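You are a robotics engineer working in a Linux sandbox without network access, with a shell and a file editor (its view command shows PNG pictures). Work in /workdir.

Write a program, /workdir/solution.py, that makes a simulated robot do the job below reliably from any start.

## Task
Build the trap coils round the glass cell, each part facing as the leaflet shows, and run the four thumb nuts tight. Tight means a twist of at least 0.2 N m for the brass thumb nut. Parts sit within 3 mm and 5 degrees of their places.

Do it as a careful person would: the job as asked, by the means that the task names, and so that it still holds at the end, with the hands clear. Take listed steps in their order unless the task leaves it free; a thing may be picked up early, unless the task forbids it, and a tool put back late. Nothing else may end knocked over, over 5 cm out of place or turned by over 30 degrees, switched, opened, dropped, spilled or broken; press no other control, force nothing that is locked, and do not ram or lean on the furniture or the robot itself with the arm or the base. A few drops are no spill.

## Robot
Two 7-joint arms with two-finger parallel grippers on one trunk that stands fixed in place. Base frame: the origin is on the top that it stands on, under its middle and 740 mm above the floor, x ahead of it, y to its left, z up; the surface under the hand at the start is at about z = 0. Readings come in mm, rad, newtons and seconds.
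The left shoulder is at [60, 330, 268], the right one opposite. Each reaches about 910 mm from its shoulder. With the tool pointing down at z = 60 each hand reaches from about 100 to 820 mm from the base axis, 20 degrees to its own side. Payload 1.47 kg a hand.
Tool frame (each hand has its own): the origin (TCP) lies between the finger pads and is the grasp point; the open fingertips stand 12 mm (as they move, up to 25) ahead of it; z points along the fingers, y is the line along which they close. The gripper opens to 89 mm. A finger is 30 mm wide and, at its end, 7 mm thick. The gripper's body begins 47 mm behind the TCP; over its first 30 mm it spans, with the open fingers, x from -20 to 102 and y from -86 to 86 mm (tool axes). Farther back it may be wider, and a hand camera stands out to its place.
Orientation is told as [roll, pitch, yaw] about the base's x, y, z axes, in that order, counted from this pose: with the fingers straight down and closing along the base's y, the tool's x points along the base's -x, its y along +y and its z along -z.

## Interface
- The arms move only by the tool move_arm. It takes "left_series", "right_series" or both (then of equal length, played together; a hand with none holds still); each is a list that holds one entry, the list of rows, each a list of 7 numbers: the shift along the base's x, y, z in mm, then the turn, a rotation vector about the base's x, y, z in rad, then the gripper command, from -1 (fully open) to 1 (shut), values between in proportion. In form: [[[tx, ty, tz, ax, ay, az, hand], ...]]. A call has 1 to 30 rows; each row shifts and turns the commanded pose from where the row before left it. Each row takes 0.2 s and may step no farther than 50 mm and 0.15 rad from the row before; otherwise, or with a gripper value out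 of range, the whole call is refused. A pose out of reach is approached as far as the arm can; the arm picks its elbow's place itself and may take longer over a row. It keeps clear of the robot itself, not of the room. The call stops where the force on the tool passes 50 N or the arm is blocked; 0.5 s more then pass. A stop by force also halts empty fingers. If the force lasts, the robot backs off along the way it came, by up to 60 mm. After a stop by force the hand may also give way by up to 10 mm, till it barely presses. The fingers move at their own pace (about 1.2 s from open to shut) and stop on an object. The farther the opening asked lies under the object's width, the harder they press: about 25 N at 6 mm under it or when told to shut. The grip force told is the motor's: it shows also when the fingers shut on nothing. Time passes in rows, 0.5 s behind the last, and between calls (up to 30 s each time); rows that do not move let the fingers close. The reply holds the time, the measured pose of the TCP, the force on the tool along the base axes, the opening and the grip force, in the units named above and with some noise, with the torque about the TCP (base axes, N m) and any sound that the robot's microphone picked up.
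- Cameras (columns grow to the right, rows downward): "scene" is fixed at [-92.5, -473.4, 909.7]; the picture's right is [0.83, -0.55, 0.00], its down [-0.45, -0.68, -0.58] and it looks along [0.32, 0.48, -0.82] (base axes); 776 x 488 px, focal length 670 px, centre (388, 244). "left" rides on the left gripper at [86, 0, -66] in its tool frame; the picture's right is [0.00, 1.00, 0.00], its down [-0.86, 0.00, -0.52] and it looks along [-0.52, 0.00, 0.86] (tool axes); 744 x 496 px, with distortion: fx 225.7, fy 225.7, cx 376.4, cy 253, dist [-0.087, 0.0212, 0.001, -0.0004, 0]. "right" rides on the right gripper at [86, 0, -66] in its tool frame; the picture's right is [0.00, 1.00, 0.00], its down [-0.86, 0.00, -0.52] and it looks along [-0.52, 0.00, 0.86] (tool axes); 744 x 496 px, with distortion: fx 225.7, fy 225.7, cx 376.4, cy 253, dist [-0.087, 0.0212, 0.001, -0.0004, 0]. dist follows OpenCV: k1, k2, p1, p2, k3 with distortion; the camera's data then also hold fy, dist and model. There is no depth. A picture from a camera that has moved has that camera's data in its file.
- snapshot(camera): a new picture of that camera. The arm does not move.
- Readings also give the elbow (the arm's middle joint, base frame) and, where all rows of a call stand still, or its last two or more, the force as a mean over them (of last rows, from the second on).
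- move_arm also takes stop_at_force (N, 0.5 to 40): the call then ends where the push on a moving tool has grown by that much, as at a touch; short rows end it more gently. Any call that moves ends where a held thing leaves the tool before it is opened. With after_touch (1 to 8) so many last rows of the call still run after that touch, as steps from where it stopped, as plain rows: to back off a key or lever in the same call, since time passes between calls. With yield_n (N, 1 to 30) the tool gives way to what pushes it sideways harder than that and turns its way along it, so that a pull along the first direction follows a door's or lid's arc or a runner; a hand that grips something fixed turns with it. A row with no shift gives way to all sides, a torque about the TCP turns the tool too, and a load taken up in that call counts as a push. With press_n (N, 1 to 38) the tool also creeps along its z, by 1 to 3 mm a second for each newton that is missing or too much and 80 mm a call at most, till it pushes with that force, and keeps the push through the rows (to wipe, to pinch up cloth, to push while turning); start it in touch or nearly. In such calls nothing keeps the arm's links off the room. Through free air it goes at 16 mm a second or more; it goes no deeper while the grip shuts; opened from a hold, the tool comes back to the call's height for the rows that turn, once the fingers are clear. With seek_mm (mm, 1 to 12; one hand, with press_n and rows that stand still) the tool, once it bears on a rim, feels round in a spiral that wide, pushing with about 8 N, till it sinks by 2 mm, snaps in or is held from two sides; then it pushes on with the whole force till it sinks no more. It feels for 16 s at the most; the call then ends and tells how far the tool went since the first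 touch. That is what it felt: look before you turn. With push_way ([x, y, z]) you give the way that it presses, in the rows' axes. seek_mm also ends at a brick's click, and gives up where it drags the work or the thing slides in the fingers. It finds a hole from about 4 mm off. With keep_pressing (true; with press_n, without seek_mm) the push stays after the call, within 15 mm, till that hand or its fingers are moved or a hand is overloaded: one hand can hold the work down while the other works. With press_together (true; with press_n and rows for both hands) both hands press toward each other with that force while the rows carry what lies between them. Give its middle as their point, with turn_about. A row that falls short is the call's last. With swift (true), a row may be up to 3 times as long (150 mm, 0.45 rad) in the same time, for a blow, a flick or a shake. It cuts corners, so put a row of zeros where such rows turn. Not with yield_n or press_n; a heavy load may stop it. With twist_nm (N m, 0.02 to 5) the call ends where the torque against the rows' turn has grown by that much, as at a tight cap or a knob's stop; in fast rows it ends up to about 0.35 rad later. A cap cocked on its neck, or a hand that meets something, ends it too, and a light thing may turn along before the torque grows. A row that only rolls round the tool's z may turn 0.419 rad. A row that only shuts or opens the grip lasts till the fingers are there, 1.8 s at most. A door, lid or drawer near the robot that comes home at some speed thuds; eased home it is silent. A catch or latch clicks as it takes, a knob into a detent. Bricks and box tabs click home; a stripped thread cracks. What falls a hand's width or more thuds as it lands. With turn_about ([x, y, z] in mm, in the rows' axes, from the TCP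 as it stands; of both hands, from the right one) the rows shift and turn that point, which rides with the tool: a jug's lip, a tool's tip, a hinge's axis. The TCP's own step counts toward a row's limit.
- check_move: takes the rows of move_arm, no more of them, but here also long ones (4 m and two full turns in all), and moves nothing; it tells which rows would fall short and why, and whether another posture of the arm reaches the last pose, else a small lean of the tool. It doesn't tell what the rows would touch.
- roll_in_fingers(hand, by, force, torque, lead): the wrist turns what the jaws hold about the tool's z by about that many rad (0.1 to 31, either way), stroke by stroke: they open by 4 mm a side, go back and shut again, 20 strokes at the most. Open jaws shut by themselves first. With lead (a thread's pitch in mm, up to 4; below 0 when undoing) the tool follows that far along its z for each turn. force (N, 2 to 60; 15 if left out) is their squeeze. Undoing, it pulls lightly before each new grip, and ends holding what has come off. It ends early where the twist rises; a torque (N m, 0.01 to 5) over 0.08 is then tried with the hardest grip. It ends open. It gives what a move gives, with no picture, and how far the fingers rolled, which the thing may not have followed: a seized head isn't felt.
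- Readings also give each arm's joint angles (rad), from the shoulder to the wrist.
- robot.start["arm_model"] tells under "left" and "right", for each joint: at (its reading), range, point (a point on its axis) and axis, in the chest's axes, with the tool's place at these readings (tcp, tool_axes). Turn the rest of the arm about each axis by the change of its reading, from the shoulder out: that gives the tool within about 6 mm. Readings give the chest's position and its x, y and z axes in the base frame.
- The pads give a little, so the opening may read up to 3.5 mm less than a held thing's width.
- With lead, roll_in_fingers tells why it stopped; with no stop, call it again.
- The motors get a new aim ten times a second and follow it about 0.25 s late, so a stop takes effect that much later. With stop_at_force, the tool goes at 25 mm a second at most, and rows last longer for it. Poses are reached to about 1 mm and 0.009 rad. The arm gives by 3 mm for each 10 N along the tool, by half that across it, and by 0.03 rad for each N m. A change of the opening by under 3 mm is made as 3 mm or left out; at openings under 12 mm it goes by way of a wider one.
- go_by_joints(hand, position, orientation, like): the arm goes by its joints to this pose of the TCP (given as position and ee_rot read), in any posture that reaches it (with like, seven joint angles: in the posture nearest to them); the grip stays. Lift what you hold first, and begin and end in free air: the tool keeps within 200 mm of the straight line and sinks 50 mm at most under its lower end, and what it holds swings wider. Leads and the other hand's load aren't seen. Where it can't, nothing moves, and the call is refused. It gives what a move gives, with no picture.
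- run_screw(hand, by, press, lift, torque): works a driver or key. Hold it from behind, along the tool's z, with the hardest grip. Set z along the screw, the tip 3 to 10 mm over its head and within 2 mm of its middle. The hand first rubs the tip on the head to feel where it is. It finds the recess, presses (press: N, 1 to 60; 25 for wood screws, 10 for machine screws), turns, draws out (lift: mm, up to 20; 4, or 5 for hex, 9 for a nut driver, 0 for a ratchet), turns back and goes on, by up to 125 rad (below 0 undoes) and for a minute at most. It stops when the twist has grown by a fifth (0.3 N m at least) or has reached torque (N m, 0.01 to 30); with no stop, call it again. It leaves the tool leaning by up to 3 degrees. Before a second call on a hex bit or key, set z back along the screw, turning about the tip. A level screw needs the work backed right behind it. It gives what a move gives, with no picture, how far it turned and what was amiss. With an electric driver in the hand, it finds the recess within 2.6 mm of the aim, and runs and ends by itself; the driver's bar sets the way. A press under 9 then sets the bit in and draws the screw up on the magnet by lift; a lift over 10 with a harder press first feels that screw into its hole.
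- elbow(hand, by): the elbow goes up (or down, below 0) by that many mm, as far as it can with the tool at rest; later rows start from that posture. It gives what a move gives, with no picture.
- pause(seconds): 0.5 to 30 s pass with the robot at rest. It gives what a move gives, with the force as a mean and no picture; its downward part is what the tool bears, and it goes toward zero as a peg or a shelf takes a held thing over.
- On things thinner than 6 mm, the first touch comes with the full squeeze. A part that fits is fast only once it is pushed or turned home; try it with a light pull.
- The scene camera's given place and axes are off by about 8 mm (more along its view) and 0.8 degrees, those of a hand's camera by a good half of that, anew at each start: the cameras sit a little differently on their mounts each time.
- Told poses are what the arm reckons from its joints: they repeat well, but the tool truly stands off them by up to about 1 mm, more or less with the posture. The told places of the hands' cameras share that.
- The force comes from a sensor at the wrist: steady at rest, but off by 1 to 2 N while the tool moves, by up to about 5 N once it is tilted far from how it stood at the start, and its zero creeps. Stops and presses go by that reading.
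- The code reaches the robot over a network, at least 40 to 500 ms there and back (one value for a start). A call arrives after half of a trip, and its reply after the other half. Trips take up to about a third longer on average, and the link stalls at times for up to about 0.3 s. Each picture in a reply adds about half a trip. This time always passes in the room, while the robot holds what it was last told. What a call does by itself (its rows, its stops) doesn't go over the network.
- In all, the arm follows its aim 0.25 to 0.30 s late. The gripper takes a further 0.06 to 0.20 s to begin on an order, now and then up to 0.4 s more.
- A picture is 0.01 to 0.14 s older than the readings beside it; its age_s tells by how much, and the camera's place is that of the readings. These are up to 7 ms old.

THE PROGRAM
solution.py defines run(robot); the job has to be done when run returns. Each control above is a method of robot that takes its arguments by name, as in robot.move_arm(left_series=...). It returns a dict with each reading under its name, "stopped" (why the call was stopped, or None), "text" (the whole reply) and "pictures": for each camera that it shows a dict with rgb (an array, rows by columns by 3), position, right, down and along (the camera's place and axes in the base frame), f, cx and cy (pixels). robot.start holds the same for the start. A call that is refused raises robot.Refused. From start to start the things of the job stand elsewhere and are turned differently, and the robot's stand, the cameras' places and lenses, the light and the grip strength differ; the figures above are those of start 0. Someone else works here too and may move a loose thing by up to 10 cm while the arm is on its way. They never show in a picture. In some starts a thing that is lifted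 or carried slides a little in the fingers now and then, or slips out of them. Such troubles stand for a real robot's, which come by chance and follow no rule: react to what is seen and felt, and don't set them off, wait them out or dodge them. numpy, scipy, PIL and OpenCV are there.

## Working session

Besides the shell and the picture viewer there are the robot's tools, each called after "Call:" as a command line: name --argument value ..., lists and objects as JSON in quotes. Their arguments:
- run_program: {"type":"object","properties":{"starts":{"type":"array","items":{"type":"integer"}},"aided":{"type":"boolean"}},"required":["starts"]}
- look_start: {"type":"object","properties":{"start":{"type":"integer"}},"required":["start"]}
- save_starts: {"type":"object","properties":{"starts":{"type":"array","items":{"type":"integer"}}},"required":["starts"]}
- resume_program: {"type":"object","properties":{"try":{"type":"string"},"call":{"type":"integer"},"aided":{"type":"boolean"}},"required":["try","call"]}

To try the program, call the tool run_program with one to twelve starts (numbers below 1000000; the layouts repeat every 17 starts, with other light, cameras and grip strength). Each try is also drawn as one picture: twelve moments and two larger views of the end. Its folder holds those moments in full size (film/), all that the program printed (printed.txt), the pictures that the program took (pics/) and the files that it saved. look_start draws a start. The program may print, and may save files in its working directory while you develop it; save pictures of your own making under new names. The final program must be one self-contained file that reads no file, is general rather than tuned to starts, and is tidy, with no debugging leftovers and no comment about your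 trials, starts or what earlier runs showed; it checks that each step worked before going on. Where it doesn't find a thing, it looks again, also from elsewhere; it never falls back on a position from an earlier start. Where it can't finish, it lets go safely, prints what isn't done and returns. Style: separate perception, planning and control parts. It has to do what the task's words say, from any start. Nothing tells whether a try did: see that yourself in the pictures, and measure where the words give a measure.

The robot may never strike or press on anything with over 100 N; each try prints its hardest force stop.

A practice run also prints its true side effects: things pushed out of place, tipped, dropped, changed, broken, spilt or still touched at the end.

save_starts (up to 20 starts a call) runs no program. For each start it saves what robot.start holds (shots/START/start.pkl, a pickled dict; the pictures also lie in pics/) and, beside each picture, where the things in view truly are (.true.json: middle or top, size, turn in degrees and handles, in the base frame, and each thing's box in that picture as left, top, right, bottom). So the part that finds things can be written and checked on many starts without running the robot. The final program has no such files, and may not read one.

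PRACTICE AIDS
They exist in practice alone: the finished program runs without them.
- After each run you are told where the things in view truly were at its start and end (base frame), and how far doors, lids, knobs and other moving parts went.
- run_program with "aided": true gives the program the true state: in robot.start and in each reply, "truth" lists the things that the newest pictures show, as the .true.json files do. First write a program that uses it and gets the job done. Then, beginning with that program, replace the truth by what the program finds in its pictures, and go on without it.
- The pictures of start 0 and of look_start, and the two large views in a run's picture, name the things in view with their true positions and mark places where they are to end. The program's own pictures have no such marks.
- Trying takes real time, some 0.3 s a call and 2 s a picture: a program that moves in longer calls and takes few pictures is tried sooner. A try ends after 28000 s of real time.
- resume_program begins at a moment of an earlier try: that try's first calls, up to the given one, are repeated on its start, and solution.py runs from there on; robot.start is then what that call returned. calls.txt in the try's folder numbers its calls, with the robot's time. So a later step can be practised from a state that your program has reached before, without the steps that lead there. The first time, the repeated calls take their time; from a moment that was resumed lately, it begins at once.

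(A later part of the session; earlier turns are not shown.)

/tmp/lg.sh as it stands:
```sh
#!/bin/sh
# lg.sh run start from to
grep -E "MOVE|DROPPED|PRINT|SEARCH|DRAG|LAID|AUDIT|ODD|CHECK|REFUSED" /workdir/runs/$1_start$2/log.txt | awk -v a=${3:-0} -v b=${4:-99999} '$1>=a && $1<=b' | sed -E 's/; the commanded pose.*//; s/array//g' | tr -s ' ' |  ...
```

Call:
run_program --starts '[65,66,67,68,69,70,71,72,73,74,75,76]'

```text
start 65: the program ran to its end; ended at 1747 s after 666 calls; force stops 0; side effects: none; picture: runs/029_start65/film.png
truly, at the start (base frame, mm): coil stand middle [345.0, -91.0, 57.0], turned -179.0 degrees; copper cooling plate middle [142.0, 69.0, 4.0], turned 85.0 degrees; red coil middle [287.0, -310.0, 10.0], turned -85.0 degrees; glass vacuum cell middle [373.0, 268.0, 22.0], turned 26.0 degrees; blue coil middle [421.0, -321.0, 10.0], turned 179.0 degrees; copper cooling plate middle [425.0, 80.0, 4.0], turned -90.0 degrees; black spacer middle [462.0, -419.0, 29.0], turned 173.0 degrees; black spacer middle [193.0, -198.0, 29.0], turned 145.0 degrees; black spacer middle [224.0, -471.0, 37.0], turned 16.0 degrees; black spacer middle [364.0, -431.0, 37.0], turned -170.0 degrees; brass thumb nut middle [519.0, -499.0, 8.0], turned -118.0 degrees; brass thumb nut middle [423.0, -229.0, 8.0], turned -136.0 degrees; brass thumb nut middle [226.0, -43.0, 8.0], turned -102.0 degrees; brass thumb nut middle [124.0, -435.0, 8.0], turned -156.0 degrees; peg board middle [313.0, -440.0, 12.0], turned -91.0 degrees; coil leaflet middle [596.0, -95.0, 133.0], turned -92.0 degrees
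truly, at the end (base frame, mm): coil stand middle [345.0, -91.0, 57.0], turned -179.0 degrees; copper cooling plate middle [350.0, -71.0, 101.0], turned -179.0 degrees; red coil middle [341.0, -71.0, 38.0], turned -179.0 degrees; glass vacuum cell middle [345.0, -110.0, 70.0], turned -178.0 degrees; blue coil middle [341.0, -70.0, 87.0], turned -179.0 degrees; copper cooling plate middle [351.0, -71.0, 25.0], turned -179.0 degrees; black spacer middle [304.0, -31.0, 63.0], turned 175.0 degrees; black spacer middle [305.0, -112.0, 63.0], turned 102.0 degrees; black spacer middle [383.0, -29.0, 63.0], turned 111.0 degrees; black spacer middle [385.0, -109.0, 63.0], turned -142.0 degrees; brass thumb nut middle [304.0, -31.0, 112.0], turned -88.0 degrees; brass thumb nut middle [385.0, -109.0, 112.0], turned -179.0 degrees; brass thumb nut middle [384.0, -29.0, 112.0], turned -12.0 degrees; brass thumb nut middle [305.0, -111.0, 112.0], turned -80.0 degrees; peg board middle [313.0, -440.0, 12.0], turned -91.0 degrees; scrap tray middle [275.0, 820.0, 13.0], turned -90.0 degrees
1740 The trap coils are built and the four thumb nuts are tight.

start 66: the program ran to its end; ended at 2912 s after 1135 calls; force stops 0; side effects: none; picture: runs/029_start66/film.png
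truly, at the start (base frame, mm): coil stand middle [217.0, 194.0, 57.0], turned 1.0 degrees; copper cooling plate middle [272.0, 404.0, 4.0], turned -38.0 degrees; red coil middle [286.0, 8.0, 10.0], turned -82.0 degrees; glass vacuum cell middle [232.0, 567.0, 22.0], turned 117.0 degrees; blue coil middle [428.0, -7.0, 10.0], turned -107.0 degrees; copper cooling plate middle [417.0, 343.0, 4.0], turned -85.0 degrees; black spacer middle [366.0, -171.0, 37.0], turned 178.0 degrees; black spacer middle [142.0, -246.0, 29.0], turned 90.0 degrees; black spacer middle [471.0, -97.0, 29.0], turned 2.0 degrees; black spacer middle [389.0, -278.0, 29.0], turned 14.0 degrees; brass thumb nut middle [625.0, -130.0, 8.0], turned -5.0 degrees; brass thumb nut middle [170.0, -130.0, 8.0], turned -65.0 degrees; brass thumb nut middle [511.0, -186.0, 8.0], turned -35.0 degrees; coil leaflet middle [619.0, 190.0, 133.0], turned -90.0 degrees; peg board middle [340.0, -145.0, 12.0], turned -90.0 degrees
truly, at the end (base frame, mm): coil stand middle [234.0, 212.0, 57.0], turned -15.0 degrees; copper cooling plate middle [223.0, 192.0, 101.0], turned -15.0 degrees; red coil middle [233.0, 190.0, 39.0], turned -14.0 degrees; glass vacuum cell middle [239.0, 230.0, 70.0], turned -15.0 degrees; blue coil middle [234.0, 190.0, 87.0], turned -15.0 degrees; copper cooling plate middle [223.0, 193.0, 25.0], turned -15.0 degrees; black spacer middle [200.0, 240.0, 63.0], turned 118.0 degrees; black spacer middle [279.0, 220.0, 63.0], turned 15.0 degrees; black spacer middle [257.0, 143.0, 63.0], turned 79.0 degrees; black spacer middle [180.0, 163.0, 63.0], turned 28.0 degrees; brass thumb nut middle [96.0, 167.0, 8.0], turned 51.0 degrees; brass thumb nut middle [181.0, 13.0, 8.0],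 turned 102.0 degrees; brass thumb nut middle [257.0, 143.0, 112.0], turned -97.0 degrees; brass thumb nut middle [200.0, 241.0, 117.0], turned 13.0 degrees; splitter cube middle [239.0, -732.0, 45.0], turned -90.0 degrees; mirror mount middle [171.0, -732.0, 49.0], turned -90.0 degrees
123 One view is left out: the right hand was stopped on its way.
124 One view is left out: the right hand was stopped on its way.
537 One view is left out: the right hand was stopped on its way.
1061 Thumb nut: it has shifted in the fingers.
1137 Thumb nut: it doesn't go on.
1277 Copper plate: it is caught on something.
1362 Copper plate: it is caught on something.
1443 Copper plate: it is caught on something.
1526 Copper plate: it is caught on something.
1607 Copper plate: it is caught on something.
1690 Copper plate: it is caught on something.
1759 Copper plate: it is caught on something.
1841 Copper plate: it is caught on something.
1928 Copper plate: it is caught on something.
2015 Copper plate: it is caught on something.
2104 Copper plate: it is caught on something.
2186 Copper plate: it is caught on something.
2268 Copper plate: it is caught on something.
2352 Copper plate: it is caught on something.
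2435 Copper plate: it is caught on something.
2575 Copper plate: it is caught on something.
2656 Copper plate: it is caught on something.
2740 Copper plate: it is caught on something.
2818 Copper plate: it is caught on something.
2908 Copper plate: it is caught on something.
2908 Not finished, since all attempts with a copper plate failed. Not done: mounting 1 copper plate, mounting 4 thumb nuts, making sure that 4 of the nuts are tight.

start 67: the program ran to its end; ended at 2146 s after 785 calls; force stops 0; side effects: none; picture: runs/029_start67/film.png
truly, at the start (base frame, mm): coil stand middle [252.0, 36.0, 57.0], turned -94.0 degrees; copper cooling plate middle [285.0, 263.0, 4.0], turned -174.0 degrees; red coil middle [171.0, -129.0, 10.0], turned -89.0 degrees; glass vacuum cell middle [387.0, 43.0, 22.0], turned 178.0 degrees; blue coil middle [317.0, -147.0, 10.0], turned 94.0 degrees; copper cooling plate middle [428.0, 340.0, 4.0], turned -79.0 degrees; black spacer middle [438.0, -332.0, 29.0], turned -35.0 degrees; black spacer middle [-10.0, -237.0, 29.0], turned -29.0 degrees; black spacer middle [274.0, -231.0, 29.0], turned -33.0 degrees; black spacer middle [66.0, -143.0, 29.0], turned -87.0 degrees; brass thumb nut middle [120.0, 59.0, 8.0], turned 152.0 degrees; brass thumb nut middle [5.0, -189.0, 8.0], turned 110.0 degrees; brass thumb nut middle [358.0, -329.0, 8.0], turned -138.0 degrees; brass thumb nut middle [278.0, -388.0, 16.0], turned 69.0 degrees; coil leaflet middle [519.0, 40.0, 133.0], turned -90.0 degrees; peg board middle [236.0, -338.0, 12.0], turned -90.0 degrees
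truly, at the end (base frame, mm): coil stand middle [252.0, 36.0, 57.0], turned -94.0 degrees; copper cooling plate middle [231.0, 45.0, 101.0], turned -94.0 degrees; red coil middle [230.0, 33.0, 38.0], turned -94.0 degrees; glass vacuum cell middle [270.0, 35.0, 70.0], turned -94.0 degrees; blue coil middle [230.0, 34.0, 87.0], turned -94.0 degrees; copper cooling plate middle [231.0, 43.0, 25.0], turned -94.0 degrees; black spacer middle [189.0, 1.0, 63.0], turned 37.0 degrees; black spacer middle [268.0, -5.0, 63.0], turned -3.0 degrees; black spacer middle [274.0, 75.0, 63.0], turned 18.0 degrees; black spacer middle [193.0, 81.0, 63.0], turned -31.0 degrees; brass thumb nut middle [188.0, 1.0, 112.0], turned -106.0 degrees; brass thumb nut middle [268.0, -5.0, 112.0], turned 60.0 degrees; brass thumb nut middle [193.0, 80.0, 112.0], turned -98.0 degrees; brass thumb nut middle [273.0, 75.0, 112.0], turned 159.0 degrees; peg board middle [236.0, -338.0, 12.0], turned -90.0 degrees
463 Spacer: it is out of reach.
1449 Thumb nut: the fingers came down on something.
1514 Thumb nut: it is out of reach.
1560 Thumb nut: the fingers came down on something.
1627 Thumb nut: the fingers came down on something.
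1632 One view is left out: the right hand was stopped on its way.
2138 The trap coils are built and the four thumb nuts are tight.

start 68: the program ran to its end; ended at 1861 s after 720 calls; force stops 0; side effects: none; picture: runs/029_start68/film.png
truly, at the start (base frame, mm): coil stand middle [380.0, 109.0, 57.0], turned -9.0 degrees; copper cooling plate middle [80.0, 182.0, 4.0], turned 101.0 degrees; red coil middle [269.0, -69.0, 10.0], turned -95.0 degrees; glass vacuum cell middle [218.0, 98.0, 22.0], turned 24.0 degrees; blue coil middle [401.0, -70.0, 10.0], turned 3.0 degrees; copper cooling plate middle [363.0, 339.0, 4.0], turned 67.0 degrees; black spacer middle [103.0, -45.0, 29.0], turned 155.0 degrees; black spacer middle [397.0, -159.0, 29.0], turned -152.0 degrees; black spacer middle [400.0, -335.0, 7.0], turned 179.0 degrees; black spacer middle [305.0, -331.0, 29.0], turned -25.0 degrees; brass thumb nut middle [134.0, -88.0, 8.0], turned 5.0 degrees; brass thumb nut middle [290.0, -164.0, 8.0], turned 22.0 degrees; brass thumb nut middle [235.0, -305.0, 11.0], turned -122.0 degrees; brass thumb nut middle [374.0, -233.0, 16.0], turned -155.0 degrees; peg board middle [340.0, -245.0, 12.0], turned -90.0 degrees; coil leaflet middle [605.0, 113.0, 133.0], turned -88.0 degrees
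truly, at the end (base frame, mm): coil stand middle [380.0, 109.0, 57.0], turned -9.0 degrees; copper cooling plate middle [371.0, 88.0, 101.0], turned -9.0 degrees; red coil middle [381.0, 88.0, 38.0], turned -9.0 degrees; glass vacuum cell middle [384.0, 127.0, 70.0], turned -9.0 degrees; blue coil middle [381.0, 88.0, 87.0], turned -9.0 degrees; copper cooling plate middle [370.0, 90.0, 25.0], turned -10.0 degrees; black spacer middle [330.0, 55.0, 63.0], turned -169.0 degrees; black spacer middle [344.0, 135.0, 63.0], turned 175.0 degrees; black spacer middle [423.0, 121.0, 63.0], turned -77.0 degrees; black spacer middle [410.0, 41.0, 63.0], turned 88.0 degrees; brass thumb nut middle [410.0, 42.0, 112.0], turned -54.0 degrees; brass thumb nut middle [331.0, 55.0, 112.0], turned 39.0 degrees; brass thumb nut middle [423.0, 121.0, 112.0], turned -132.0 degrees; brass thumb nut middle [344.0, 134.0, 112.0], turned -175.0 degrees; splitter cube middle [239.0, -832.0, 45.0], turned -90.0 degrees; mirror mount middle [171.0, -832.0, 49.0], turned -90.0 degrees
196 Red coil: the fingers came down on something.
1854 The trap coils are built and the four thumb nuts are tight.

start 69: the program ran to its end; ended at 2051 s after 784 calls; force stops 0; side effects: none; picture: runs/029_start69/film.png
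truly, at the start (base frame, mm): coil stand middle [341.0, 198.0, 57.0], turned -87.0 degrees; copper cooling plate middle [223.0, 419.0, 4.0], turned -129.0 degrees; red coil middle [272.0, 20.0, 10.0], turned -75.0 degrees; glass vacuum cell middle [365.0, 555.0, 22.0], turned -5.0 degrees; blue coil middle [415.0, 11.0, 10.0], turned -90.0 degrees; copper cooling plate middle [386.0, 361.0, 4.0], turned -74.0 degrees; black spacer middle [223.0, -110.0, 29.0], turned -95.0 degrees; black spacer middle [624.0, -117.0, 29.0], turned 55.0 degrees; black spacer middle [464.0, 164.0, 29.0], turned 2.0 degrees; brass thumb nut middle [359.0, -118.0, 16.0], turned -56.0 degrees; brass thumb nut middle [173.0, -172.0, 8.0], turned 135.0 degrees; brass thumb nut middle [92.0, -225.0, 8.0], turned 19.0 degrees; brass thumb nut middle [542.0, -15.0, 8.0], turned 99.0 degrees; coil leaflet middle [606.0, 232.0, 133.0], turned -92.0 degrees; peg board middle [340.0, -145.0, 12.0], turned -90.0 degrees
truly, at the end (base frame, mm): coil stand middle [342.0, 198.0, 57.0], turned -87.0 degrees; copper cooling plate middle [321.0, 203.0, 101.0], turned -87.0 degrees; red coil middle [320.0, 193.0, 38.0], turned -87.0 degrees; glass vacuum cell middle [360.0, 198.0, 70.0], turned -87.0 degrees; blue coil middle [322.0, 192.0, 87.0], turned -87.0 degrees; copper cooling plate middle [321.0, 202.0, 25.0], turned -87.0 degrees; black spacer middle [283.0, 155.0, 63.0], turned -93.0 degrees; black spacer middle [363.0, 159.0, 63.0], turned 72.0 degrees; black spacer middle [279.0, 235.0, 63.0], turned 88.0 degrees; black spacer middle [359.0, 239.0, 63.0], turned -25.0 degrees; brass thumb nut middle [283.0, 154.0, 112.0], turned -71.0 degrees; brass thumb nut middle [278.0, 234.0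, 112.0], turned 72.0 degrees; brass thumb nut middle [363.0, 159.0, 112.0], turned 6.0 degrees; brass thumb nut middle [358.0, 239.0, 112.0], turned -177.0 degrees; splitter cube middle [239.0, -732.0, 45.0], turned -90.0 degrees; mirror mount middle [171.0, -732.0, 49.0], turned -90.0 degrees
2044 The trap coils are built and the four thumb nuts are tight.

start 70: the program ran to its end; ended at 1977 s after 630 calls; force stops 0; side effects: none; picture: runs/029_start70/film.png
truly, at the start (base frame, mm): coil stand middle [298.0, 18.0, 57.0], turned -85.0 degrees; copper cooling plate middle [240.0, 239.0, 4.0], turned -69.0 degrees; glass vacuum cell middle [358.0, 368.0, 22.0], turned -165.0 degrees; blue coil middle [289.0, -156.0, 10.0], turned 117.0 degrees; copper cooling plate middle [387.0, 177.0, 4.0], turned -83.0 degrees; black spacer middle [218.0, -307.0, 37.0], turned -38.0 degrees; black spacer middle [274.0, -423.0, 7.0], turned 173.0 degrees; black spacer middle [256.0, -427.0, 29.0], turned 40.0 degrees; black spacer middle [275.0, -300.0, 37.0], turned -129.0 degrees; brass thumb nut middle [602.0, -390.0, 8.0], turned -51.0 degrees; brass thumb nut middle [396.0, -244.0, 8.0], turned 141.0 degrees; brass thumb nut middle [431.0, -481.0, 8.0], turned 179.0 degrees; brass thumb nut middle [496.0, -239.0, 8.0], turned 120.0 degrees; coil leaflet middle [577.0, 42.0, 133.0], turned -88.0 degrees; peg board middle [247.0, -325.0, 12.0], turned -100.0 degrees
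truly, at the end (base frame, mm): coil stand middle [298.0, 18.0, 57.0], turned -85.0 degrees; copper cooling plate middle [277.0, 23.0, 101.0], turned -85.0 degrees; red coil middle [278.0, 13.0, 38.0], turned -85.0 degrees; glass vacuum cell middle [316.0, 20.0, 70.0], turned -85.0 degrees; blue coil middle [277.0, 12.0, 87.0], turned -85.0 degrees; copper cooling plate middle [277.0, 22.0, 25.0], turned -85.0 degrees; black spacer middle [234.0, 53.0, 63.0], turned 42.0 degrees; black spacer middle [321.0, -19.0, 63.0], turned -106.0 degrees; black spacer middle [241.0, -28.0, 63.0], turned 134.0 degrees; black spacer middle [314.0, 60.0, 63.0], turned -49.0 degrees; brass thumb nut middle [321.0, -20.0, 112.0], turned -3.0 degrees; brass thumb nut middle [241.0, -27.0, 112.0], turned 158.0 degrees; brass thumb nut middle [234.0, 52.0, 112.0], turned -136.0 degrees; brass thumb nut middle [313.0, 60.0, 112.0], turned 125.0 degrees; peg board middle [247.0, -325.0, 12.0], turned -100.0 degrees
1968 The trap coils are built and the four thumb nuts are tight.

start 71: the program ran to its end; ended at 1894 s after 632 calls; force stops 0; side effects: none; picture: runs/029_start71/film.png
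truly, at the start (base frame, mm): coil stand middle [380.0, -225.0, 57.0], turned -106.0 degrees; copper cooling plate middle [156.0, -126.0, 4.0], turned 140.0 degrees; red coil middle [275.0, -389.0, 10.0], turned -90.0 degrees; glass vacuum cell middle [219.0, 41.0, 22.0], turned 42.0 degrees; blue coil middle [438.0, -399.0, 10.0], turned 173.0 degrees; copper cooling plate middle [526.0, 113.0, 4.0], turned -129.0 degrees; black spacer middle [485.0, -612.0, 29.0], turned 20.0 degrees; black spacer middle [412.0, -639.0, 29.0], turned -58.0 degrees; black spacer middle [205.0, -484.0, 29.0], turned -118.0 degrees; black spacer middle [309.0, -560.0, 37.0], turned 159.0 degrees; brass thumb nut middle [559.0, -491.0, 8.0], turned 136.0 degrees; brass thumb nut middle [383.0, -503.0, 16.0], turned 16.0 degrees; brass thumb nut middle [136.0, -622.0, 8.0], turned -39.0 degrees; brass thumb nut middle [164.0, -299.0, 8.0], turned -54.0 degrees; coil leaflet middle [619.0, -210.0, 133.0], turned -90.0 degrees
truly, at the end (base frame, mm): coil stand middle [380.0, -225.0, 57.0], turned -106.0 degrees; copper cooling plate middle [362.0, -212.0, 25.0], turned -106.0 degrees; red coil middle [358.0, -222.0, 38.0], turned -106.0 degrees; glass vacuum cell middle [398.0, -229.0, 70.0], turned -106.0 degrees; blue coil middle [359.0, -222.0, 87.0], turned -107.0 degrees; copper cooling plate middle [362.0, -212.0, 101.0], turned -106.0 degrees; black spacer middle [387.0, -268.0, 63.0], turned 43.0 degrees; black spacer middle [310.0, -246.0, 63.0], turned -42.0 degrees; black spacer middle [409.0, -191.0, 63.0], turned -83.0 degrees; brass thumb nut middle [333.0, -169.0, 112.0], turned -151.0 degrees; brass thumb nut middle [410.0, -192.0, 112.0], turned 48.0 degrees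; brass thumb nut middle [310.0, -246.0, 112.0], turned 17.0 degrees; brass thumb nut middle [387.0, -268.0, 112.0], turned -56.0 degrees; peg board middle [340.0, -545.0, 12.0], turned -90.0 degrees; scrap tray middle [275.0, 720.0, 13.0], turned -90.0 degrees; diode middle [375.0, 835.0, 20.0], turned -90.0 degrees
1886 The trap coils are built and the four thumb nuts are tight.

start 72: the program ran to its end; ended at 1817 s after 686 calls; force stops 0; side effects: none; picture: runs/029_start72/film.png
truly, at the start (base frame, mm): coil stand middle [385.0, 97.0, 57.0], turned -90.0 degrees; copper cooling plate middle [228.0, 279.0, 4.0], turned 11.0 degrees; red coil middle [276.0, -92.0, 10.0], turned -75.0 degrees; glass vacuum cell middle [248.0, 458.0, 22.0], turned 83.0 degrees; blue coil middle [430.0, -77.0, 10.0], turned -134.0 degrees; copper cooling plate middle [405.0, 345.0, 4.0], turned -92.0 degrees; black spacer middle [399.0, -294.0, 37.0], turned -158.0 degrees; black spacer middle [184.0, -172.0, 29.0], turned -98.0 degrees; black spacer middle [250.0, -334.0, 29.0], turned -23.0 degrees; black spacer middle [448.0, -351.0, 29.0], turned 1.0 degrees; brass thumb nut middle [185.0, 74.0, 8.0], turned -90.0 degrees; brass thumb nut middle [415.0, -225.0, 16.0], turned -13.0 degrees; brass thumb nut middle [128.0, -227.0, 8.0], turned -53.0 degrees; brass thumb nut middle [238.0, -203.0, 8.0], turned -78.0 degrees; peg board middle [390.0, -243.0, 12.0], turned -94.0 degrees; coil leaflet middle [619.0, 90.0, 133.0], turned -90.0 degrees
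truly, at the end (base frame, mm): coil stand middle [385.0, 96.0, 57.0], turned -90.0 degrees; copper cooling plate middle [363.0, 103.0, 101.0], turned -89.0 degrees; red coil middle [364.0, 92.0, 38.0], turned -90.0 degrees; glass vacuum cell middle [403.0, 97.0, 70.0], turned -90.0 degrees; blue coil middle [363.0, 92.0, 87.0], turned -90.0 degrees; copper cooling plate middle [364.0, 102.0, 25.0], turned -90.0 degrees; black spacer middle [403.0, 137.0, 63.0], turned -68.0 degrees; black spacer middle [323.0, 137.0, 63.0], turned -38.0 degrees; black spacer middle [404.0, 56.0, 63.0], turned 7.0 degrees; black spacer middle [324.0, 56.0, 63.0], turned 62.0 degrees; brass thumb nut middle [324.0, 56.0, 112.0], turned -106.0 degrees; brass thumb nut middle [323.0, 136.0, 112.0], turned -44.0 degrees; brass thumb nut middle [404.0, 56.0, 112.0], turned -97.0 degrees; brass thumb nut middle [403.0, 136.0, 112.0], turned -76.0 degrees; splitter cube middle [239.0, -832.0, 45.0], turned -90.0 degrees; mirror mount middle [171.0, -832.0, 49.0], turned -90.0 degrees
465 Spacer: it is out of reach.
481 Spacer: it is out of reach.
495 Spacer: it is out of reach.
511 Spacer: it is out of reach.
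1808 The trap coils are built and the four thumb nuts are tight.

start 73: the program ran to its end; ended at 1763 s after 672 calls; force stops 0; side effects: none; picture: runs/029_start73/film.png
truly, at the start (base frame, mm): coil stand middle [321.0, -72.0, 57.0], turned -174.0 degrees; copper cooling plate middle [142.0, -18.0, 4.0], turned 58.0 degrees; red coil middle [292.0, -291.0, 10.0], turned -89.0 degrees; glass vacuum cell middle [430.0, 190.0, 22.0], turned 35.0 degrees; blue coil middle [435.0, -276.0, 10.0], turned -63.0 degrees; copper cooling plate middle [313.0, 130.0, 4.0], turned -91.0 degrees; black spacer middle [502.0, -375.0, 29.0], turned 147.0 degrees; black spacer middle [167.0, -492.0, 29.0], turned 139.0 degrees; black spacer middle [245.0, -491.0, 37.0], turned -11.0 degrees; black spacer middle [178.0, -237.0, 29.0], turned 103.0 degrees; brass thumb nut middle [378.0, -529.0, 8.0], turned -85.0 degrees; brass thumb nut middle [136.0, -432.0, 8.0], turned 48.0 degrees; brass thumb nut middle [399.0, -382.0, 9.0], turned -97.0 degrees; brass thumb nut middle [552.0, -421.0, 8.0], turned -157.0 degrees; coil leaflet middle [619.0, -110.0, 133.0], turned -90.0 degrees; peg board middle [340.0, -445.0, 12.0], turned -90.0 degrees
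truly, at the end (base frame, mm): coil stand middle [320.0, -72.0, 57.0], turned -174.0 degrees; copper cooling plate middle [325.0, -51.0, 101.0], turned -174.0 degrees; red coil middle [314.0, -52.0, 38.0], turned -174.0 degrees; glass vacuum cell middle [322.0, -91.0, 70.0], turned -174.0 degrees; blue coil middle [314.0, -51.0, 87.0], turned -174.0 degrees; copper cooling plate middle [324.0, -51.0, 25.0], turned -174.0 degrees; black spacer middle [362.0, -87.0, 63.0], turned 154.0 degrees; black spacer middle [275.0, -16.0, 63.0], turned 24.0 degrees; black spacer middle [283.0, -95.0, 63.0], turned 65.0 degrees; brass thumb nut middle [362.0, -87.0, 112.0], turned -2.0 degrees; brass thumb nut middle [283.0, -95.0, 112.0], turned 127.0 degrees; brass thumb nut middle [354.0, -7.0, 112.0], turned -69.0 degrees; brass thumb nut middle [274.0, -16.0, 112.0], turned -119.0 degrees; peg board middle [340.0, -445.0, 12.0], turned -90.0 degrees; scrap tray middle [275.0, 820.0, 13.0], turned -90.0 degrees
420 Spacer: it is out of reach.
1080 Thumb nut: it has shifted in the fingers.
1755 The trap coils are built and the four thumb nuts are tight.

start 74: the program ran to its end; ended at 2069 s after 786 calls; force stops 0; side effects: none; picture: runs/029_start74/film.png
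truly, at the start (base frame, mm): coil stand middle [333.0, 114.0, 57.0], turned -85.0 degrees; copper cooling plate middle [239.0, 319.0, 4.0], turned -53.0 degrees; red coil middle [219.0, -85.0, 10.0], turned 11.0 degrees; glass vacuum cell middle [369.0, 473.0, 22.0], turned 87.0 degrees; blue coil middle [368.0, -65.0, 10.0], turned -88.0 degrees; copper cooling plate middle [418.0, 300.0, 4.0], turned 33.0 degrees; black spacer middle [514.0, -201.0, 29.0], turned 21.0 degrees; black spacer middle [120.0, -159.0, 29.0], turned -179.0 degrees; black spacer middle [382.0, -162.0, 29.0], turned 142.0 degrees; black spacer middle [477.0, 59.0, 29.0], turned -10.0 degrees; brass thumb nut middle [453.0, -243.0, 11.0], turned -33.0 degrees; brass thumb nut middle [170.0, 134.0, 8.0], turned -129.0 degrees; brass thumb nut middle [195.0, -290.0, 8.0], turned 28.0 degrees; brass thumb nut middle [443.0, -166.0, 8.0], turned 136.0 degrees; peg board middle [340.0, -245.0, 12.0], turned -90.0 degrees; coil leaflet middle [619.0, 90.0, 133.0], turned -90.0 degrees
truly, at the end (base frame, mm): coil stand middle [333.0, 114.0, 57.0], turned -85.0 degrees; copper cooling plate middle [313.0, 118.0, 101.0], turned -85.0 degrees; red coil middle [313.0, 108.0, 39.0], turned -86.0 degrees; glass vacuum cell middle [352.0, 115.0, 70.0], turned -85.0 degrees; blue coil middle [313.0, 107.0, 87.0], turned -85.0 degrees; copper cooling plate middle [312.0, 118.0, 25.0], turned -85.0 degrees; black spacer middle [276.0, 70.0, 63.0], turned 71.0 degrees; black spacer middle [355.0, 75.0, 63.0], turned 65.0 degrees; black spacer middle [270.0, 149.0, 63.0], turned -138.0 degrees; black spacer middle [350.0, 155.0, 63.0], turned 39.0 degrees; brass thumb nut middle [355.0, 75.0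, 112.0], turned 12.0 degrees; brass thumb nut middle [276.0, 69.0, 112.0], turned -155.0 degrees; brass thumb nut middle [269.0, 149.0, 112.0], turned 45.0 degrees; brass thumb nut middle [349.0, 155.0, 112.0], turned 82.0 degrees; splitter cube middle [239.0, -832.0, 45.0], turned -90.0 degrees; mirror mount middle [171.0, -832.0, 49.0], turned -90.0 degrees
509 Spacer: it is out of reach.
522 Spacer: it is out of reach.
543 Spacer: it is out of reach.
566 Spacer: it is out of reach.
654 Blue coil: it has shifted in the fingers.
679 Blue coil: things are no longer where they were.
1590 Thumb nut: it slipped out of the fingers.
2062 The trap coils are built and the four thumb nuts are tight.

start 75: the program ran to its end; ended at 1778 s after 677 calls; force stops 0; side effects: none; picture: runs/029_start75/film.png
truly, at the start (base frame, mm): coil stand middle [276.0, 140.0, 57.0], turned -90.0 degrees; copper cooling plate middle [342.0, 314.0, 4.0], turned 29.0 degrees; red coil middle [217.0, -9.0, 10.0], turned -96.0 degrees; glass vacuum cell middle [125.0, 200.0, 22.0], turned 168.0 degrees; blue coil middle [364.0, -17.0, 10.0], turned 172.0 degrees; copper cooling plate middle [234.0, 481.0, 4.0], turned 125.0 degrees; black spacer middle [350.0, -189.0, 37.0], turned -94.0 degrees; black spacer middle [418.0, -295.0, 29.0], turned 59.0 degrees; black spacer middle [471.0, -126.0, 29.0], turned -149.0 degrees; black spacer middle [251.0, -167.0, 37.0], turned -141.0 degrees; brass thumb nut middle [407.0, 145.0, 8.0], turned 174.0 degrees; brass thumb nut middle [249.0, -102.0, 8.0], turned -15.0 degrees; brass thumb nut middle [322.0, -115.0, 8.0], turned 46.0 degrees; brass thumb nut middle [533.0, -150.0, 8.0], turned -68.0 degrees;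 coil leaflet middle [556.0, 171.0, 133.0], turned -90.0 degrees; peg board middle [290.0, -195.0, 12.0], turned -90.0 degrees
truly, at the end (base frame, mm): coil stand middle [276.0, 140.0, 57.0], turned -90.0 degrees; copper cooling plate middle [255.0, 146.0, 25.0], turned -90.0 degrees; red coil middle [255.0, 135.0, 38.0], turned -90.0 degrees; glass vacuum cell middle [294.0, 140.0, 70.0], turned -90.0 degrees; blue coil middle [255.0, 137.0, 87.0], turned -90.0 degrees; copper cooling plate middle [255.0, 146.0, 101.0], turned -90.0 degrees; black spacer middle [295.0, 181.0, 63.0], turned -33.0 degrees; black spacer middle [295.0, 100.0, 63.0], turned 135.0 degrees; black spacer middle [215.0, 100.0, 63.0], turned -104.0 degrees; black spacer middle [215.0, 181.0, 63.0], turned -112.0 degrees; brass thumb nut middle [295.0, 100.0, 112.0], turned 57.0 degrees; brass thumb nut middle [215.0, 101.0, 112.0], turned -32.0 degrees; brass thumb nut middle [215.0, 181.0, 112.0], turned 53.0 degrees; brass thumb nut middle [295.0, 180.0, 112.0], turned -67.0 degrees; splitter cube middle [189.0, -782.0, 45.0], turned -90.0 degrees; mirror mount middle [121.0, -782.0, 49.0], turned -90.0 degrees
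248 Glass cell: things are no longer where they were.
667 Thumb nut: the fingers didn't close on it.
1771 The trap coils are built and the four thumb nuts are tight.

start 76: the program ran to its end; ended at 2114 s after 774 calls; force stops 0; side effects: none; picture: runs/029_start76/film.png
truly, at the start (base frame, mm): coil stand middle [326.0, -110.0, 57.0], turned -90.0 degrees; copper cooling plate middle [162.0, -60.0, 4.0], turned -79.0 degrees; red coil middle [263.0, -263.0, 10.0], turned -86.0 degrees; glass vacuum cell middle [331.0, 335.0, 22.0], turned 132.0 degrees; blue coil middle [405.0, -275.0, 10.0], turned 98.0 degrees; copper cooling plate middle [381.0, 82.0, 4.0], turned 56.0 degrees; black spacer middle [275.0, -360.0, 29.0], turned -79.0 degrees; black spacer middle [594.0, -375.0, 29.0], turned 108.0 degrees; black spacer middle [483.0, -177.0, 29.0], turned 84.0 degrees; brass thumb nut middle [388.0, -378.0, 8.0], turned -89.0 degrees; brass thumb nut middle [296.0, -434.0, 16.0], turned 52.0 degrees; brass thumb nut middle [169.0, -220.0, 8.0], turned 1.0 degrees; brass thumb nut middle [90.0, -232.0, 8.0], turned 113.0 degrees; peg board middle [352.0, -475.0, 12.0], turned -104.0 degrees; coil leaflet middle [619.0, -110.0, 133.0], turned -90.0 degrees
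truly, at the end (base frame, mm): coil stand middle [326.0, -110.0, 57.0], turned -90.0 degrees; copper cooling plate middle [305.0, -103.0, 25.0], turned -90.0 degrees; red coil middle [306.0, -114.0, 39.0], turned -90.0 degrees; glass vacuum cell middle [344.0, -110.0, 70.0], turned -90.0 degrees; blue coil middle [306.0, -114.0, 87.0], turned -90.0 degrees; copper cooling plate middle [305.0, -103.0, 101.0], turned -90.0 degrees; black spacer middle [266.0, -149.0, 63.0], turned -22.0 degrees; black spacer middle [265.0, -69.0, 63.0], turned -53.0 degrees; black spacer middle [345.0, -149.0, 63.0], turned -69.0 degrees; black spacer middle [345.0, -69.0, 63.0], turned 112.0 degrees; brass thumb nut middle [345.0, -70.0, 112.0], turned -53.0 degrees; brass thumb nut middle [265.0, -150.0, 112.0], turned 97.0 degrees; brass thumb nut middle [265.0, -70.0, 112.0], turned -26.0 degrees; brass thumb nut middle [345.0, -150.0, 112.0], turned 65.0 degrees; peg board middle [352.0, -475.0, 12.0], turned -104.0 degrees; scrap tray middle [275.0, 820.0, 13.0], turned -90.0 degrees
536 Spacer: the fingers came down on something.
637 Spacer: it is out of reach.
651 Spacer: it is out of reach.
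670 Spacer: it is out of reach.
2105 The trap coils are built and the four thumb nuts are tight.
```

```bash
cd /workdir; /tmp/lg.sh 029 66 100 1400 230; echo; for s in 72 74; do /tmp/lg.sh 029 $s 430 600 330; echo; done
```

```text
 117.0 c50 ODD rejoint from (([ 328.5, -538.3, 299.7]), ([ -74.9, -545. , 422.9]), False) r p[ 328.7 -538.7 300.9] F[ 0. -0.1 -0.2] w88.9 tw3.13
 123.2 c51 ODD move_arm None {'right hand out of reach, approached as far as the arm can': 'row 27 (row 27: the arm would meet the other arm; short by 10.0 mm and 0.017 rad)'}
 123.2 c51 PRINT One view is left out: the right hand was stopped on its way.
 124.2 c52 ODD move_arm None {'right hand out of reach, approached as far as the arm can': 'row 1 (row 1: the arm would meet the other arm; short by 1.0 mm and 0.14 rad)'}
 124.2 c52 PRINT One view is left out: the right hand was stopped on its way.
 173.1 c69 MOVE copper plate [417.3 337.05 4. ] arm 1 seat from t0 w30.5 roll0.00 lean 0 0 twist 1.6 4.0 D254
 227.6 c98 MOVE red coil [285.26 12. 9.5 ] arm 1 seat from t0 w30.7 roll0.00 lean 0 0 twist 2.7 4.0 D302
 274.9 c123 MOVE glass cell [200.33 551.51 22. ] arm 1 seat from t0 w30.0 roll0.00 lean 0 0 twist 2.6 2.1 D187
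 345.3 c168 ODD rejoint from (([329.12, 538.74, 311.5 ]), ([-81.9, 452.9, 499.1]), False) l p[328.62 539.14 299.8 ] F[-0.4 0. 0.2] w42.4 tw3.14
 345.3 c169 MOVE spacer [470.92 -96.45 28.8 ] arm -1 seat from t0 w15.2 roll0.00 lean 0 0 twist 3.1 4.1 D399
 423.2 c215 MOVE spacer [ 365.69 -171.58 36.8 ] arm 1 seat from t0 w15.2 roll0.00 lean 15 15 twist 4.8 3.7 D501
 483.5 c253 MOVE spacer [ 388.7 -278.08 28.8 ] arm -1 seat from t0 w15.2 roll0.00 lean 0 0 twist 3.2 2.6 D260
 537.3 c287 ODD move_arm None {'right hand out of reach, approached as far as the arm can': 'row 5 (row 5: the arm would meet the other arm; short by 3.0 mm and 0.14 rad)'}
 537.3 c287 PRINT One view is left out: the right hand was stopped on its way.
 537.3 c288 MOVE spacer [ 141.11 -245.47 28.8 ] arm -1 seat from t0 w15.2 roll0.00 lean 15 15 twist 3.1 1.8 D124
 606.8 c330 ODD rejoint from (([ 328.35, -538.65, 312.7 ]), ([ -85.9, -475.9, 482. ]), False) r p[ 328.95 -538.75 299.3 ] F[0.2 0.6 0.1] w27.3 tw3.14
 606.8 c331 MOVE blue coil [428.75 -2.96 9.5 ] arm 1 seat from t0 w30.7 roll0.00 lean 0 0 twist 2.0 4.0 D397
 654.0 c357 MOVE copper plate [276.71 400.41 4. ] arm 1 seat from t0 w30.5 roll0.00 lean 0 0 twist 2.1 3.8 D175
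 696.7 c385 MOVE thumb nut [ 169.42 -130.19 7.5 ] arm 1 seat from t0 w25.2 roll0.00 lean 0 0 twist 3.2 3.2 D397
 920.4 c434 MOVE thumb nut [ 510.39 -185.63 7.5 ] arm 1 seat from t0 w25.2 roll0.00 lean 0 0 twist 3.2 3.2 D609
 1022.8 c463 ODD roll_in_fingers the wrist has no room to roll {}
 1025.2 c465 ODD move_arm None {'left hand out of reach, approached as far as the arm can': "row 1 (row 1: the arm would meet the robot's body; short by 6.0 mm and 0.0 rad)"}
 1026.2 c466 ODD move_arm None {'left hand out of reach, approached as far as the arm can': "row 1 (row 1: the arm would meet the robot's body; short by 25.0 mm and 0.0 rad)"}
 1028.9 c469 ODD move_arm None {'left hand out of reach, approached as far as the arm can': "row 1 (row 1: the arm would meet the robot's body; short by 17.0 mm and 0.0 rad)"}
 1030.0 c470 ODD move_arm None {'left hand out of reach, approached as far as the arm can': "row 1 (row 1: the arm would meet the robot's body; short by 22.0 mm and 0.14 rad)"}
 1031.0 c471 ODD move_arm None {'left hand out of reach, approached as far as the arm can': "row 1 (row 1: the arm would meet the robot's body; short by 19.0 mm and 0.0 rad)"}
 1034.9 c472 ODD rejoint from (([176.32, 212.54, 142.6 ]), ([195. , 588. , 208.9]), True) l p[328.42 538.74 299.8 ] F[-0.3 0. 0.4] w36.9 tw3.15
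 1034.9 c473 MOVE thumb nut [ 623.97 -130.48 7.5 ] arm -1 seat from t0 w25.2 roll0.00 lean 0 0 twist 1.8 3.1 D522
 1061.0 c486 PRINT Thumb nut: it has shifted in the fingers.
 1082.8 c496 MOVE thumb nut [179.8 14.75 7.5 ] arm 1 seat from t0 w25.2 roll-0.00 lean 0 0 twist 3.0 3.1 D261
 1137.0 c534 PRINT Thumb nut: it doesn't go on.
 1191.7 c558 AUDIT [64, 65, 66, 67] stand moved [0. 0. 0.] 0.0 copper plate 0.14/111 | red coil 0.15/125 | glass cell 0.16/304 | spacer 0.19/93 | spacer 0.16/90 | spacer 0.11/91 | spacer 0.14/91 | blue coil 0.09/253 | copper plate
 1226.2 c570 SEARCH [68, 69, 70] MISSING [] copper plate [232. 191. 101.] t0 | thumb nut [261. 143. 113.] t4 | thumb nut [202. 240. 117.] t3
 1226.2 c571 MOVE copper plate [231.92 190.84 101.2 ] arm 1 relay [390. 375. 0.] t0 from t0 w30.5 roll0.00 lean 0 0 twist 3.5 2.9 D168
 1276.8 c585 PRINT Copper plate: it is caught on something.
 1309.1 c598 SEARCH [72, 73, 74] MISSING [] copper plate [232. 191. 101.] t0
 1344.7 c600 MOVE copper plate [232.05 190.72 101.17] arm 1 relay [390. 375. 0.] t0 from t0 w30.5 roll-0.00 lean 0 0 twist 3.5 2.9 D169
 1361.6 c612 PRINT Copper plate: it is caught on something.
 1388.3 c624 SEARCH [76, 77, 78] MISSING [] copper plate [232. 191. 101.] t0

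 449.8 c272 MOVE spacer [ 248.8 -333.88 28.8 ] arm -1 seat from t0 w15.2 roll0.00 lean 0 0 twist 3.2 3.6 D120
 464.2 c280 ODD move_arm None {'right hand out of reach, approached as far as the arm can': "row 2 (row 2: the arm would meet the robot's body; short by 5.0 mm and 0.0 rad)"}
 465.2 c281 PRINT Spacer: it is out of reach.
 467.2 c283 MOVE spacer [ 248.19 -333.38 28.8 ] arm -1 seat from t0 w15.2 roll0.00 lean 0 0 twist 2.6 3.6 D120
 479.8 c292 ODD move_arm None {'right hand out of reach, approached as far as the arm can': "row 1 (row 1: the arm would meet the robot's body; short by 3.0 mm and 0.0 rad)"}
 480.7 c293 PRINT Spacer: it is out of reach.
 483.0 c295 MOVE spacer [ 248.27 -333.62 28.8 ] arm -1 seat from t0 w15.2 roll0.00 lean 0 0 twist 3.7 3.6 D120
 493.7 c302 ODD move_arm None {'right hand out of reach, approached as far as the arm can': "row 1 (row 1: the arm would meet the robot's body; short by 3.0 mm and 0.0 rad)"}
 494.7 c303 PRINT Spacer: it is out of reach.
 497.3 c305 MOVE spacer [ 248.27 -333.68 28.8 ] arm -1 seat from t0 w15.2 roll0.00 lean 0 0 twist 2.1 3.6 D120
 510.4 c313 ODD move_arm None {'right hand out of reach, approached as far as the arm can': "row 1 (row 1: the arm would meet the robot's body; short by 5.0 mm and 0.0 rad)"}
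 511.4 c314 PRINT Spacer: it is out of reach.
 517.5 c317 MOVE spacer [ 248.24 -333.35 28.8 ] arm 1 seat from t0 w15.2 roll0.00 lean 15 15 twist 2.3 2.1 D569
 576.5 c352 MOVE blue coil [432.18 -74.13 9.5 ] arm -1 seat from t0 w30.7 roll0.00 lean 0 0 twist 3.3 3.7 D371

 442.6 c249 MOVE spacer [ 381.62 -161.38 28.8 ] arm -1 seat from t0 w15.2 roll0.00 lean 0 0 twist 3.2 3.9 D290
 496.5 c289 MOVE spacer [ 119.63 -157.68 28.8 ] arm -1 seat from t0 w15.2 roll0.00 lean 0 0 twist 3.2 3.6 D114
 507.5 c294 ODD move_arm None {'right hand out of reach, approached as far as the arm can': "row 1 (row 1: the arm would meet the robot's body; short by 4.0 mm and 0.0 rad)"}
 508.4 c295 ODD move_arm None {'right hand out of reach, approached as far as the arm can': "row 1 (row 1: the arm would meet the robot's body; short by 5.0 mm and 0.0 rad)"}
 509.4 c296 PRINT Spacer: it is out of reach.
 511.9 c298 MOVE spacer [ 119. -158.39 28.8 ] arm -1 seat from t0 w15.2 roll0.00 lean 0 0 twist 2.7 3.6 D113
 519.6 c303 ODD move_arm None {'right hand out of reach, approached as far as the arm can': "row 2 (row 2: the arm would meet the robot's body; short by 5.0 mm and 0.0 rad)"}
 520.5 c304 ODD move_arm None {'right hand out of reach, approached as far as the arm can': "row 1 (row 1: the arm would meet the robot's body; short by 4.0 mm and 0.0 rad)"}
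 521.5 c305 PRINT Spacer: it is out of reach.
 528.3 c308 CHECK ['row 12, 13, 14 (row 12: the arm would meet the other arm; short by 28.0 mm and 0.07 rad; another posture of the arm reaches the last pose)']
 531.0 c310 MOVE spacer [ 118.81 -158.16 28.8 ] arm -1 seat from t0 w15.2 roll0.00 lean 0 0 twist 3.7 3.6 D114
 541.5 c315 ODD move_arm None {'right hand out of reach, approached as far as the arm can': "row 2 (row 2: the arm would meet the robot's body; short by 5.0 mm and 0.0 rad)"}
 542.4 c316 ODD move_arm None {'right hand out of reach, approached as far as the arm can': "row 1 (row 1: the arm would meet the robot's body; short by 4.0 mm and 0.0 rad)"}
 543.3 c317 PRINT Spacer: it is out of reach.
 550.7 c320 CHECK ['row 12, 13, 14, 15 (row 12: the arm would meet the other arm; short by 55.0 mm and 0.157 rad; another posture of the arm reaches the last pose)']
 553.6 c322 MOVE spacer [ 119.4 -158.22 28.8 ] arm -1 seat from t0 w15.2 roll0.00 lean 0 0 twist 2.2 3.6 D114
 564.5 c327 ODD move_arm None {'right hand out of reach, approached as far as the arm can': "row 1 (row 1: the arm would meet the robot's body; short by 5.0 mm and 0.0 rad)"}
 565.4 c328 ODD move_arm None {'right hand out of reach, approached as far as the arm can': "row 1 (row 1: the arm would meet the robot's body; short by 5.0 mm and 0.0 rad)"}
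 566.3 c329 PRINT Spacer: it is out of reach.
 575.7 c332 MOVE spacer [ 118.86 -157.86 28.8 ] arm 1 seat from t0 w15.2 roll0.00 lean 15 15 twist 4.7 2.2 D412
```

```bash
cd /workdir && awk '$1>=900 && $1<=1200' runs/029_start66/log.txt | tr -s ' ' | cut -c1-260 | grep -vE "settle|lower" | head -60; grep -E "roll" runs/029_start66/log.txt | tr -s ' ' | cut -c1-200 | head -12
```

```text
 916.3 c428 roll (0.576, True) l p[257.62 133.24 135.1 ] F[-0.7 0.5 0.5] w38.5 tw2.40 STOP tilt 0.007
 916.3 c428 RUNDOWN mount True
 917.3 c429 grip 37.0 l p[257.62 133.24 135.1 ] F[-0.6 0.3 0.5] w38.5 tw2.40
 920.4 c433 view 52 l p[257.82 133.24 184.2 ] F[-0.3 0.5 0.3] w38.5 tw2.39
 920.4 c433 refit inspect thumb nut q0.63 d[-0.39 -0.14 0.7 ] r[0. 0. 0.]
 920.4 c434 MOVE thumb nut [ 510.39 -185.63 7.5 ] arm 1 seat from t0 w25.2 roll0.00 lean 0 0 twist 3.2 3.2 D609
 929.0 c438 view 53 l p[ 510.42 -185.96 100.3 ] F[-0.6 0.4 0.7] w38.5 tw3.11
 929.0 c438 review *thumb nut [0.54 0.48] q0.69 | thumb nut [0. 0.] q0.33
 936.8 c442 grip 0.0 l p[ 511.22 -184.96 28. ] F[-0.5 0.4 1. ] w25.5 tw3.10
 943.8 c446 view 54 l p[176.92 212.84 163.4 ] F[-0.5 0.4 0. ] w25.5 tw3.38
 943.8 c446 refit carry thumb nut q0.68 d[ 1.25 0.04 -0. ] r[ 0.01 0.31 -0.06]
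 943.8 c446 INSERT thumb nut seated [177.68 211.48 138.5 ] entry 142.0
 949.6 c450 bear 141.90 l p[174.52 207.44 141.9 ] F[-0.4 0. 0.8] w25.5 tw3.39
 949.6 c450 TRY sound [174.22 207.87 142.01] sunk 0.11
 960.5 c459 bear 139.00 l p[177.72 211.44 139. ] F[-0.9 0.1 0.7] w25.2 tw3.36
 960.5 c459 TRY feel [177.61 211.54 141.89] sunk 2.89
 960.5 c459 SLIDE True 0.61
 1017.4 c460 roll (12.566, False) l p[176.92 211.84 136.8 ] F[-0.4 0.3 0.4] w38.7 tw0.71 tilt 0.006
 1022.8 c463 ODD roll_in_fingers the wrist has no room to roll {}
 1022.8 c463 roll (0.0, False) l p[176.32 212.54 138.5 ] F[-1.5 -0.4 0.7] w26.0 tw0.81 STOP tilt 0.004
 1022.8 c463 RUNDOWN mount False
 1024.2 c464 grip 37.0 l p[176.32 212.54 138.4 ] F[-0.5 0.3 0.5] w36.9 tw0.81
 1025.2 c465 ODD move_arm None {'left hand out of reach, approached as far as the arm can': "row 1 (row 1: the arm would meet the robot's body; short by 6.0 mm and 0.0 rad)"}
 1026.2 c466 ODD move_arm None {'left hand out of reach, approached as far as the arm can': "row 1 (row 1: the arm would meet the robot's body; short by 25.0 mm and 0.0 rad)"}
 1027.2 c468 view 55 l p[176.32 212.54 142.6 ] F[-0.5 0. 0.6] w36.9 tw0.82
 1027.2 c468 refit inspect thumb nut q0.68 d[0. 0.1 4.27] r[0. 0. 0.]
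 1028.9 c469 ODD move_arm None {'left hand out of reach, approached as far as the arm can': "row 1 (row 1: the arm would meet the robot's body; short by 17.0 mm and 0.0 rad)"}
 1030.0 c470 ODD move_arm None {'left hand out of reach, approached as far as the arm can': "row 1 (row 1: the arm would meet the robot's body; short by 22.0 mm and 0.14 rad)"}
 1031.0 c471 ODD move_arm None {'left hand out of reach, approached as far as the arm can': "row 1 (row 1: the arm would meet the robot's body; short by 19.0 mm and 0.0 rad)"}
 1034.9 c472 ODD rejoint from (array([176.32, 212.54, 142.6 ]), array([195. , 588. , 208.9]), True) l p[328.42 538.74 299.8 ] F[-0.3 0. 0.4] w36.9 tw3.15
 1034.9 c473 MOVE thumb nut [ 623.97 -130.48 7.5 ] arm -1 seat from t0 w25.2 roll0.00 lean 0 0 twist 1.8 3.1 D522
 1044.2 c477 view 56 r p[ 623.55 -130.55 100.5 ] F[ 0.1 1. -0.2] w36.9 tw1.58
 1044.2 c477 review *thumb nut [ 0.27 -0.52] q0.64
 1053.4 c482 grip 0.0 r p[ 624.05 -131.05 28.6 ] F[ 0.3 0.7 -0.2] w26.0 tw1.56
 1061.0 c486 view 57 r p[177.85 132.25 164. ] F[ 0.3 0.6 -0.8] w26.0 tw2.97
 1061.0 c486 refit carry thumb nut q0.81 d[ 1.73 0.09 -1.11] r[-1.49 16.61 0.26]
 1061.0 c486 PRINT Thumb nut: it has shifted in the fingers.
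 1064.6 c489 view 58 r p[181.25 16.25 165.4 ] F[ 0.2 0.7 -0.5] w26.0 tw2.79
 1064.6 c489 refit carry thumb nut q0.47 d[-0.55 0.14 -0. ] r[-0.04 0.07 0.06]
 1075.7 c493 grip 37.0 r p[181.15 15.85 28.7 ] F[0.4 0.8 0. ] w36.9 tw2.15
 1082.8 c496 MOVE thumb nut [179.8 14.75 7.5 ] arm 1 seat from t0 w25.2 roll-0.00 lean 0 0 twist 3.0 3.1 D261
 1091.7 c500 view 59 l p[180.02 14.54 100. ] F[-0.3 0.2 0.5] w36.9 tw2.75
 1091.7 c500 review *thumb nut [0.57 0.43] q0.81
 1103.1 c507 grip 0.0 l p[181.52 15.14 28.8 ] F[-0.1 0.5 0.6] w25.5 tw3.07
 1107.9 c511 view 60 l p[178.42 131.84 163.9 ] F[-0.2 0.4 -0.4] w25.5 tw2.71
 1107.9 c511 refit carry thumb nut q0.78 d[ 1.01 0.11 -0. ] r[ 0. 0.23 -0.16]
 1107.9 c511 INSERT thumb nut seated [178.9 131.34 139.31] entry 142.8
 1119.4 c519 bear 135.80 l p[174.82 129.24 135.8 ] F[-0.3 0.2 -0.2] w25.5 tw2.72
 1119.4 c519 TRY sound [174.6 128.78 142.84] sunk 7.04
 1123.4 c524 view 61 l p[178.42 130.34 163.6 ] F[-0.6 0.2 -0.2] w25.5 tw2.70
 1123.4 c524 refit carry thumb nut q0.76 d[-0.23 -0.25 -0. ] r[ 0.12 0.23 -0.16]
 1123.4 c524 INSERT thumb nut seated [178.57 131.4 139.31] entry 142.8
 1127.7 c526 bear 136.30 l p[174.42 127.94 136.3 ] F[-0.1 0.2 0. ] w25.5 tw2.71
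 1127.7 c526 TRY sound [174.27 128.85 142.84] sunk 6.54
 1131.7 c531 view 62 l p[178.52 130.94 164. ] F[-0.3 0.3 -0.2] w25.5 tw2.71
 1131.7 c531 refit carry thumb nut q0.78 d[ 0.25 0. -0. ] r[ 0.06 0.25 -0.17]
 1131.7 c531 INSERT thumb nut seated [178.71 131.17 139.31] entry 142.8
 1136.0 c533 bear 136.30 l p[175.12 127.94 136.3 ] F[ 0. 0.1 -0.3] w25.5 tw2.72
 1136.0 c533 TRY sound [174.41 128.62 142.84] sunk 6.54
 1137.0 c534 PRINT Thumb nut: it doesn't go on.
 173.1 c69 MOVE copper plate [417.3 337.05 4. ] arm 1 seat from t0 w30.5 roll0.00 lean 0 0 twist 1.6 4.0 D254
 227.6 c98 MOVE red coil [285.26 12. 9.5 ] arm 1 seat from t0 w30.7 roll0.00 lean 0 0 twist 2.7 4.0 D302
 274.9 c123 MOVE glass cell [200.33 551.51 22. ] arm 1 seat from t0 w30.0 roll0.00 lean 0 0 twist 2.6 2.1 D187
 345.3 c169 MOVE spacer [470.92 -96.45 28.8 ] arm -1 seat from t0 w15.2 roll0.00 lean 0 0 twist 3.1 4.1 D399
 423.2 c215 MOVE spacer [ 365.69 -171.58 36.8 ] arm 1 seat from t0 w15.2 roll0.00 lean 15 15 twist 4.8 3.7 D501
 483.5 c253 MOVE spacer [ 388.7 -278.08 28.8 ] arm -1 seat from t0 w15.2 roll0.00 lean 0 0 twist 3.2 2.6 D260
 537.3 c288 MOVE spacer [ 141.11 -245.47 28.8 ] arm -1 seat from t0 w15.2 roll0.00 lean 15 15 twist 3.1 1.8 D124
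 606.8 c331 MOVE blue coil [428.75 -2.96 9.5 ] arm 1 seat from t0 w30.7 roll0.00 lean 0 0 twist 2.0 4.0 D397
 654.0 c357 MOVE copper plate [276.71 400.41 4. ] arm 1 seat from t0 w30.5 roll0.00 lean 0 0 twist 2.1 3.8 D175
 696.7 c385 MOVE thumb nut [ 169.42 -130.19 7.5 ] arm 1 seat from t0 w25.2 roll0.00 lean 0 0 twist 3.2 3.2 D397
 785.9 c417 roll (12.566, False) l p[257.62 134.24 137.5 ] F[0.1 0.2 0.2] w38.5 tw0.38 tilt 0.005
 842.5 c424 roll (12.566, False) l p[257.72 133.74 136.6 ] F[-0.4 0.7 0.1] w38.5 tw0.38 tilt 0.0
```

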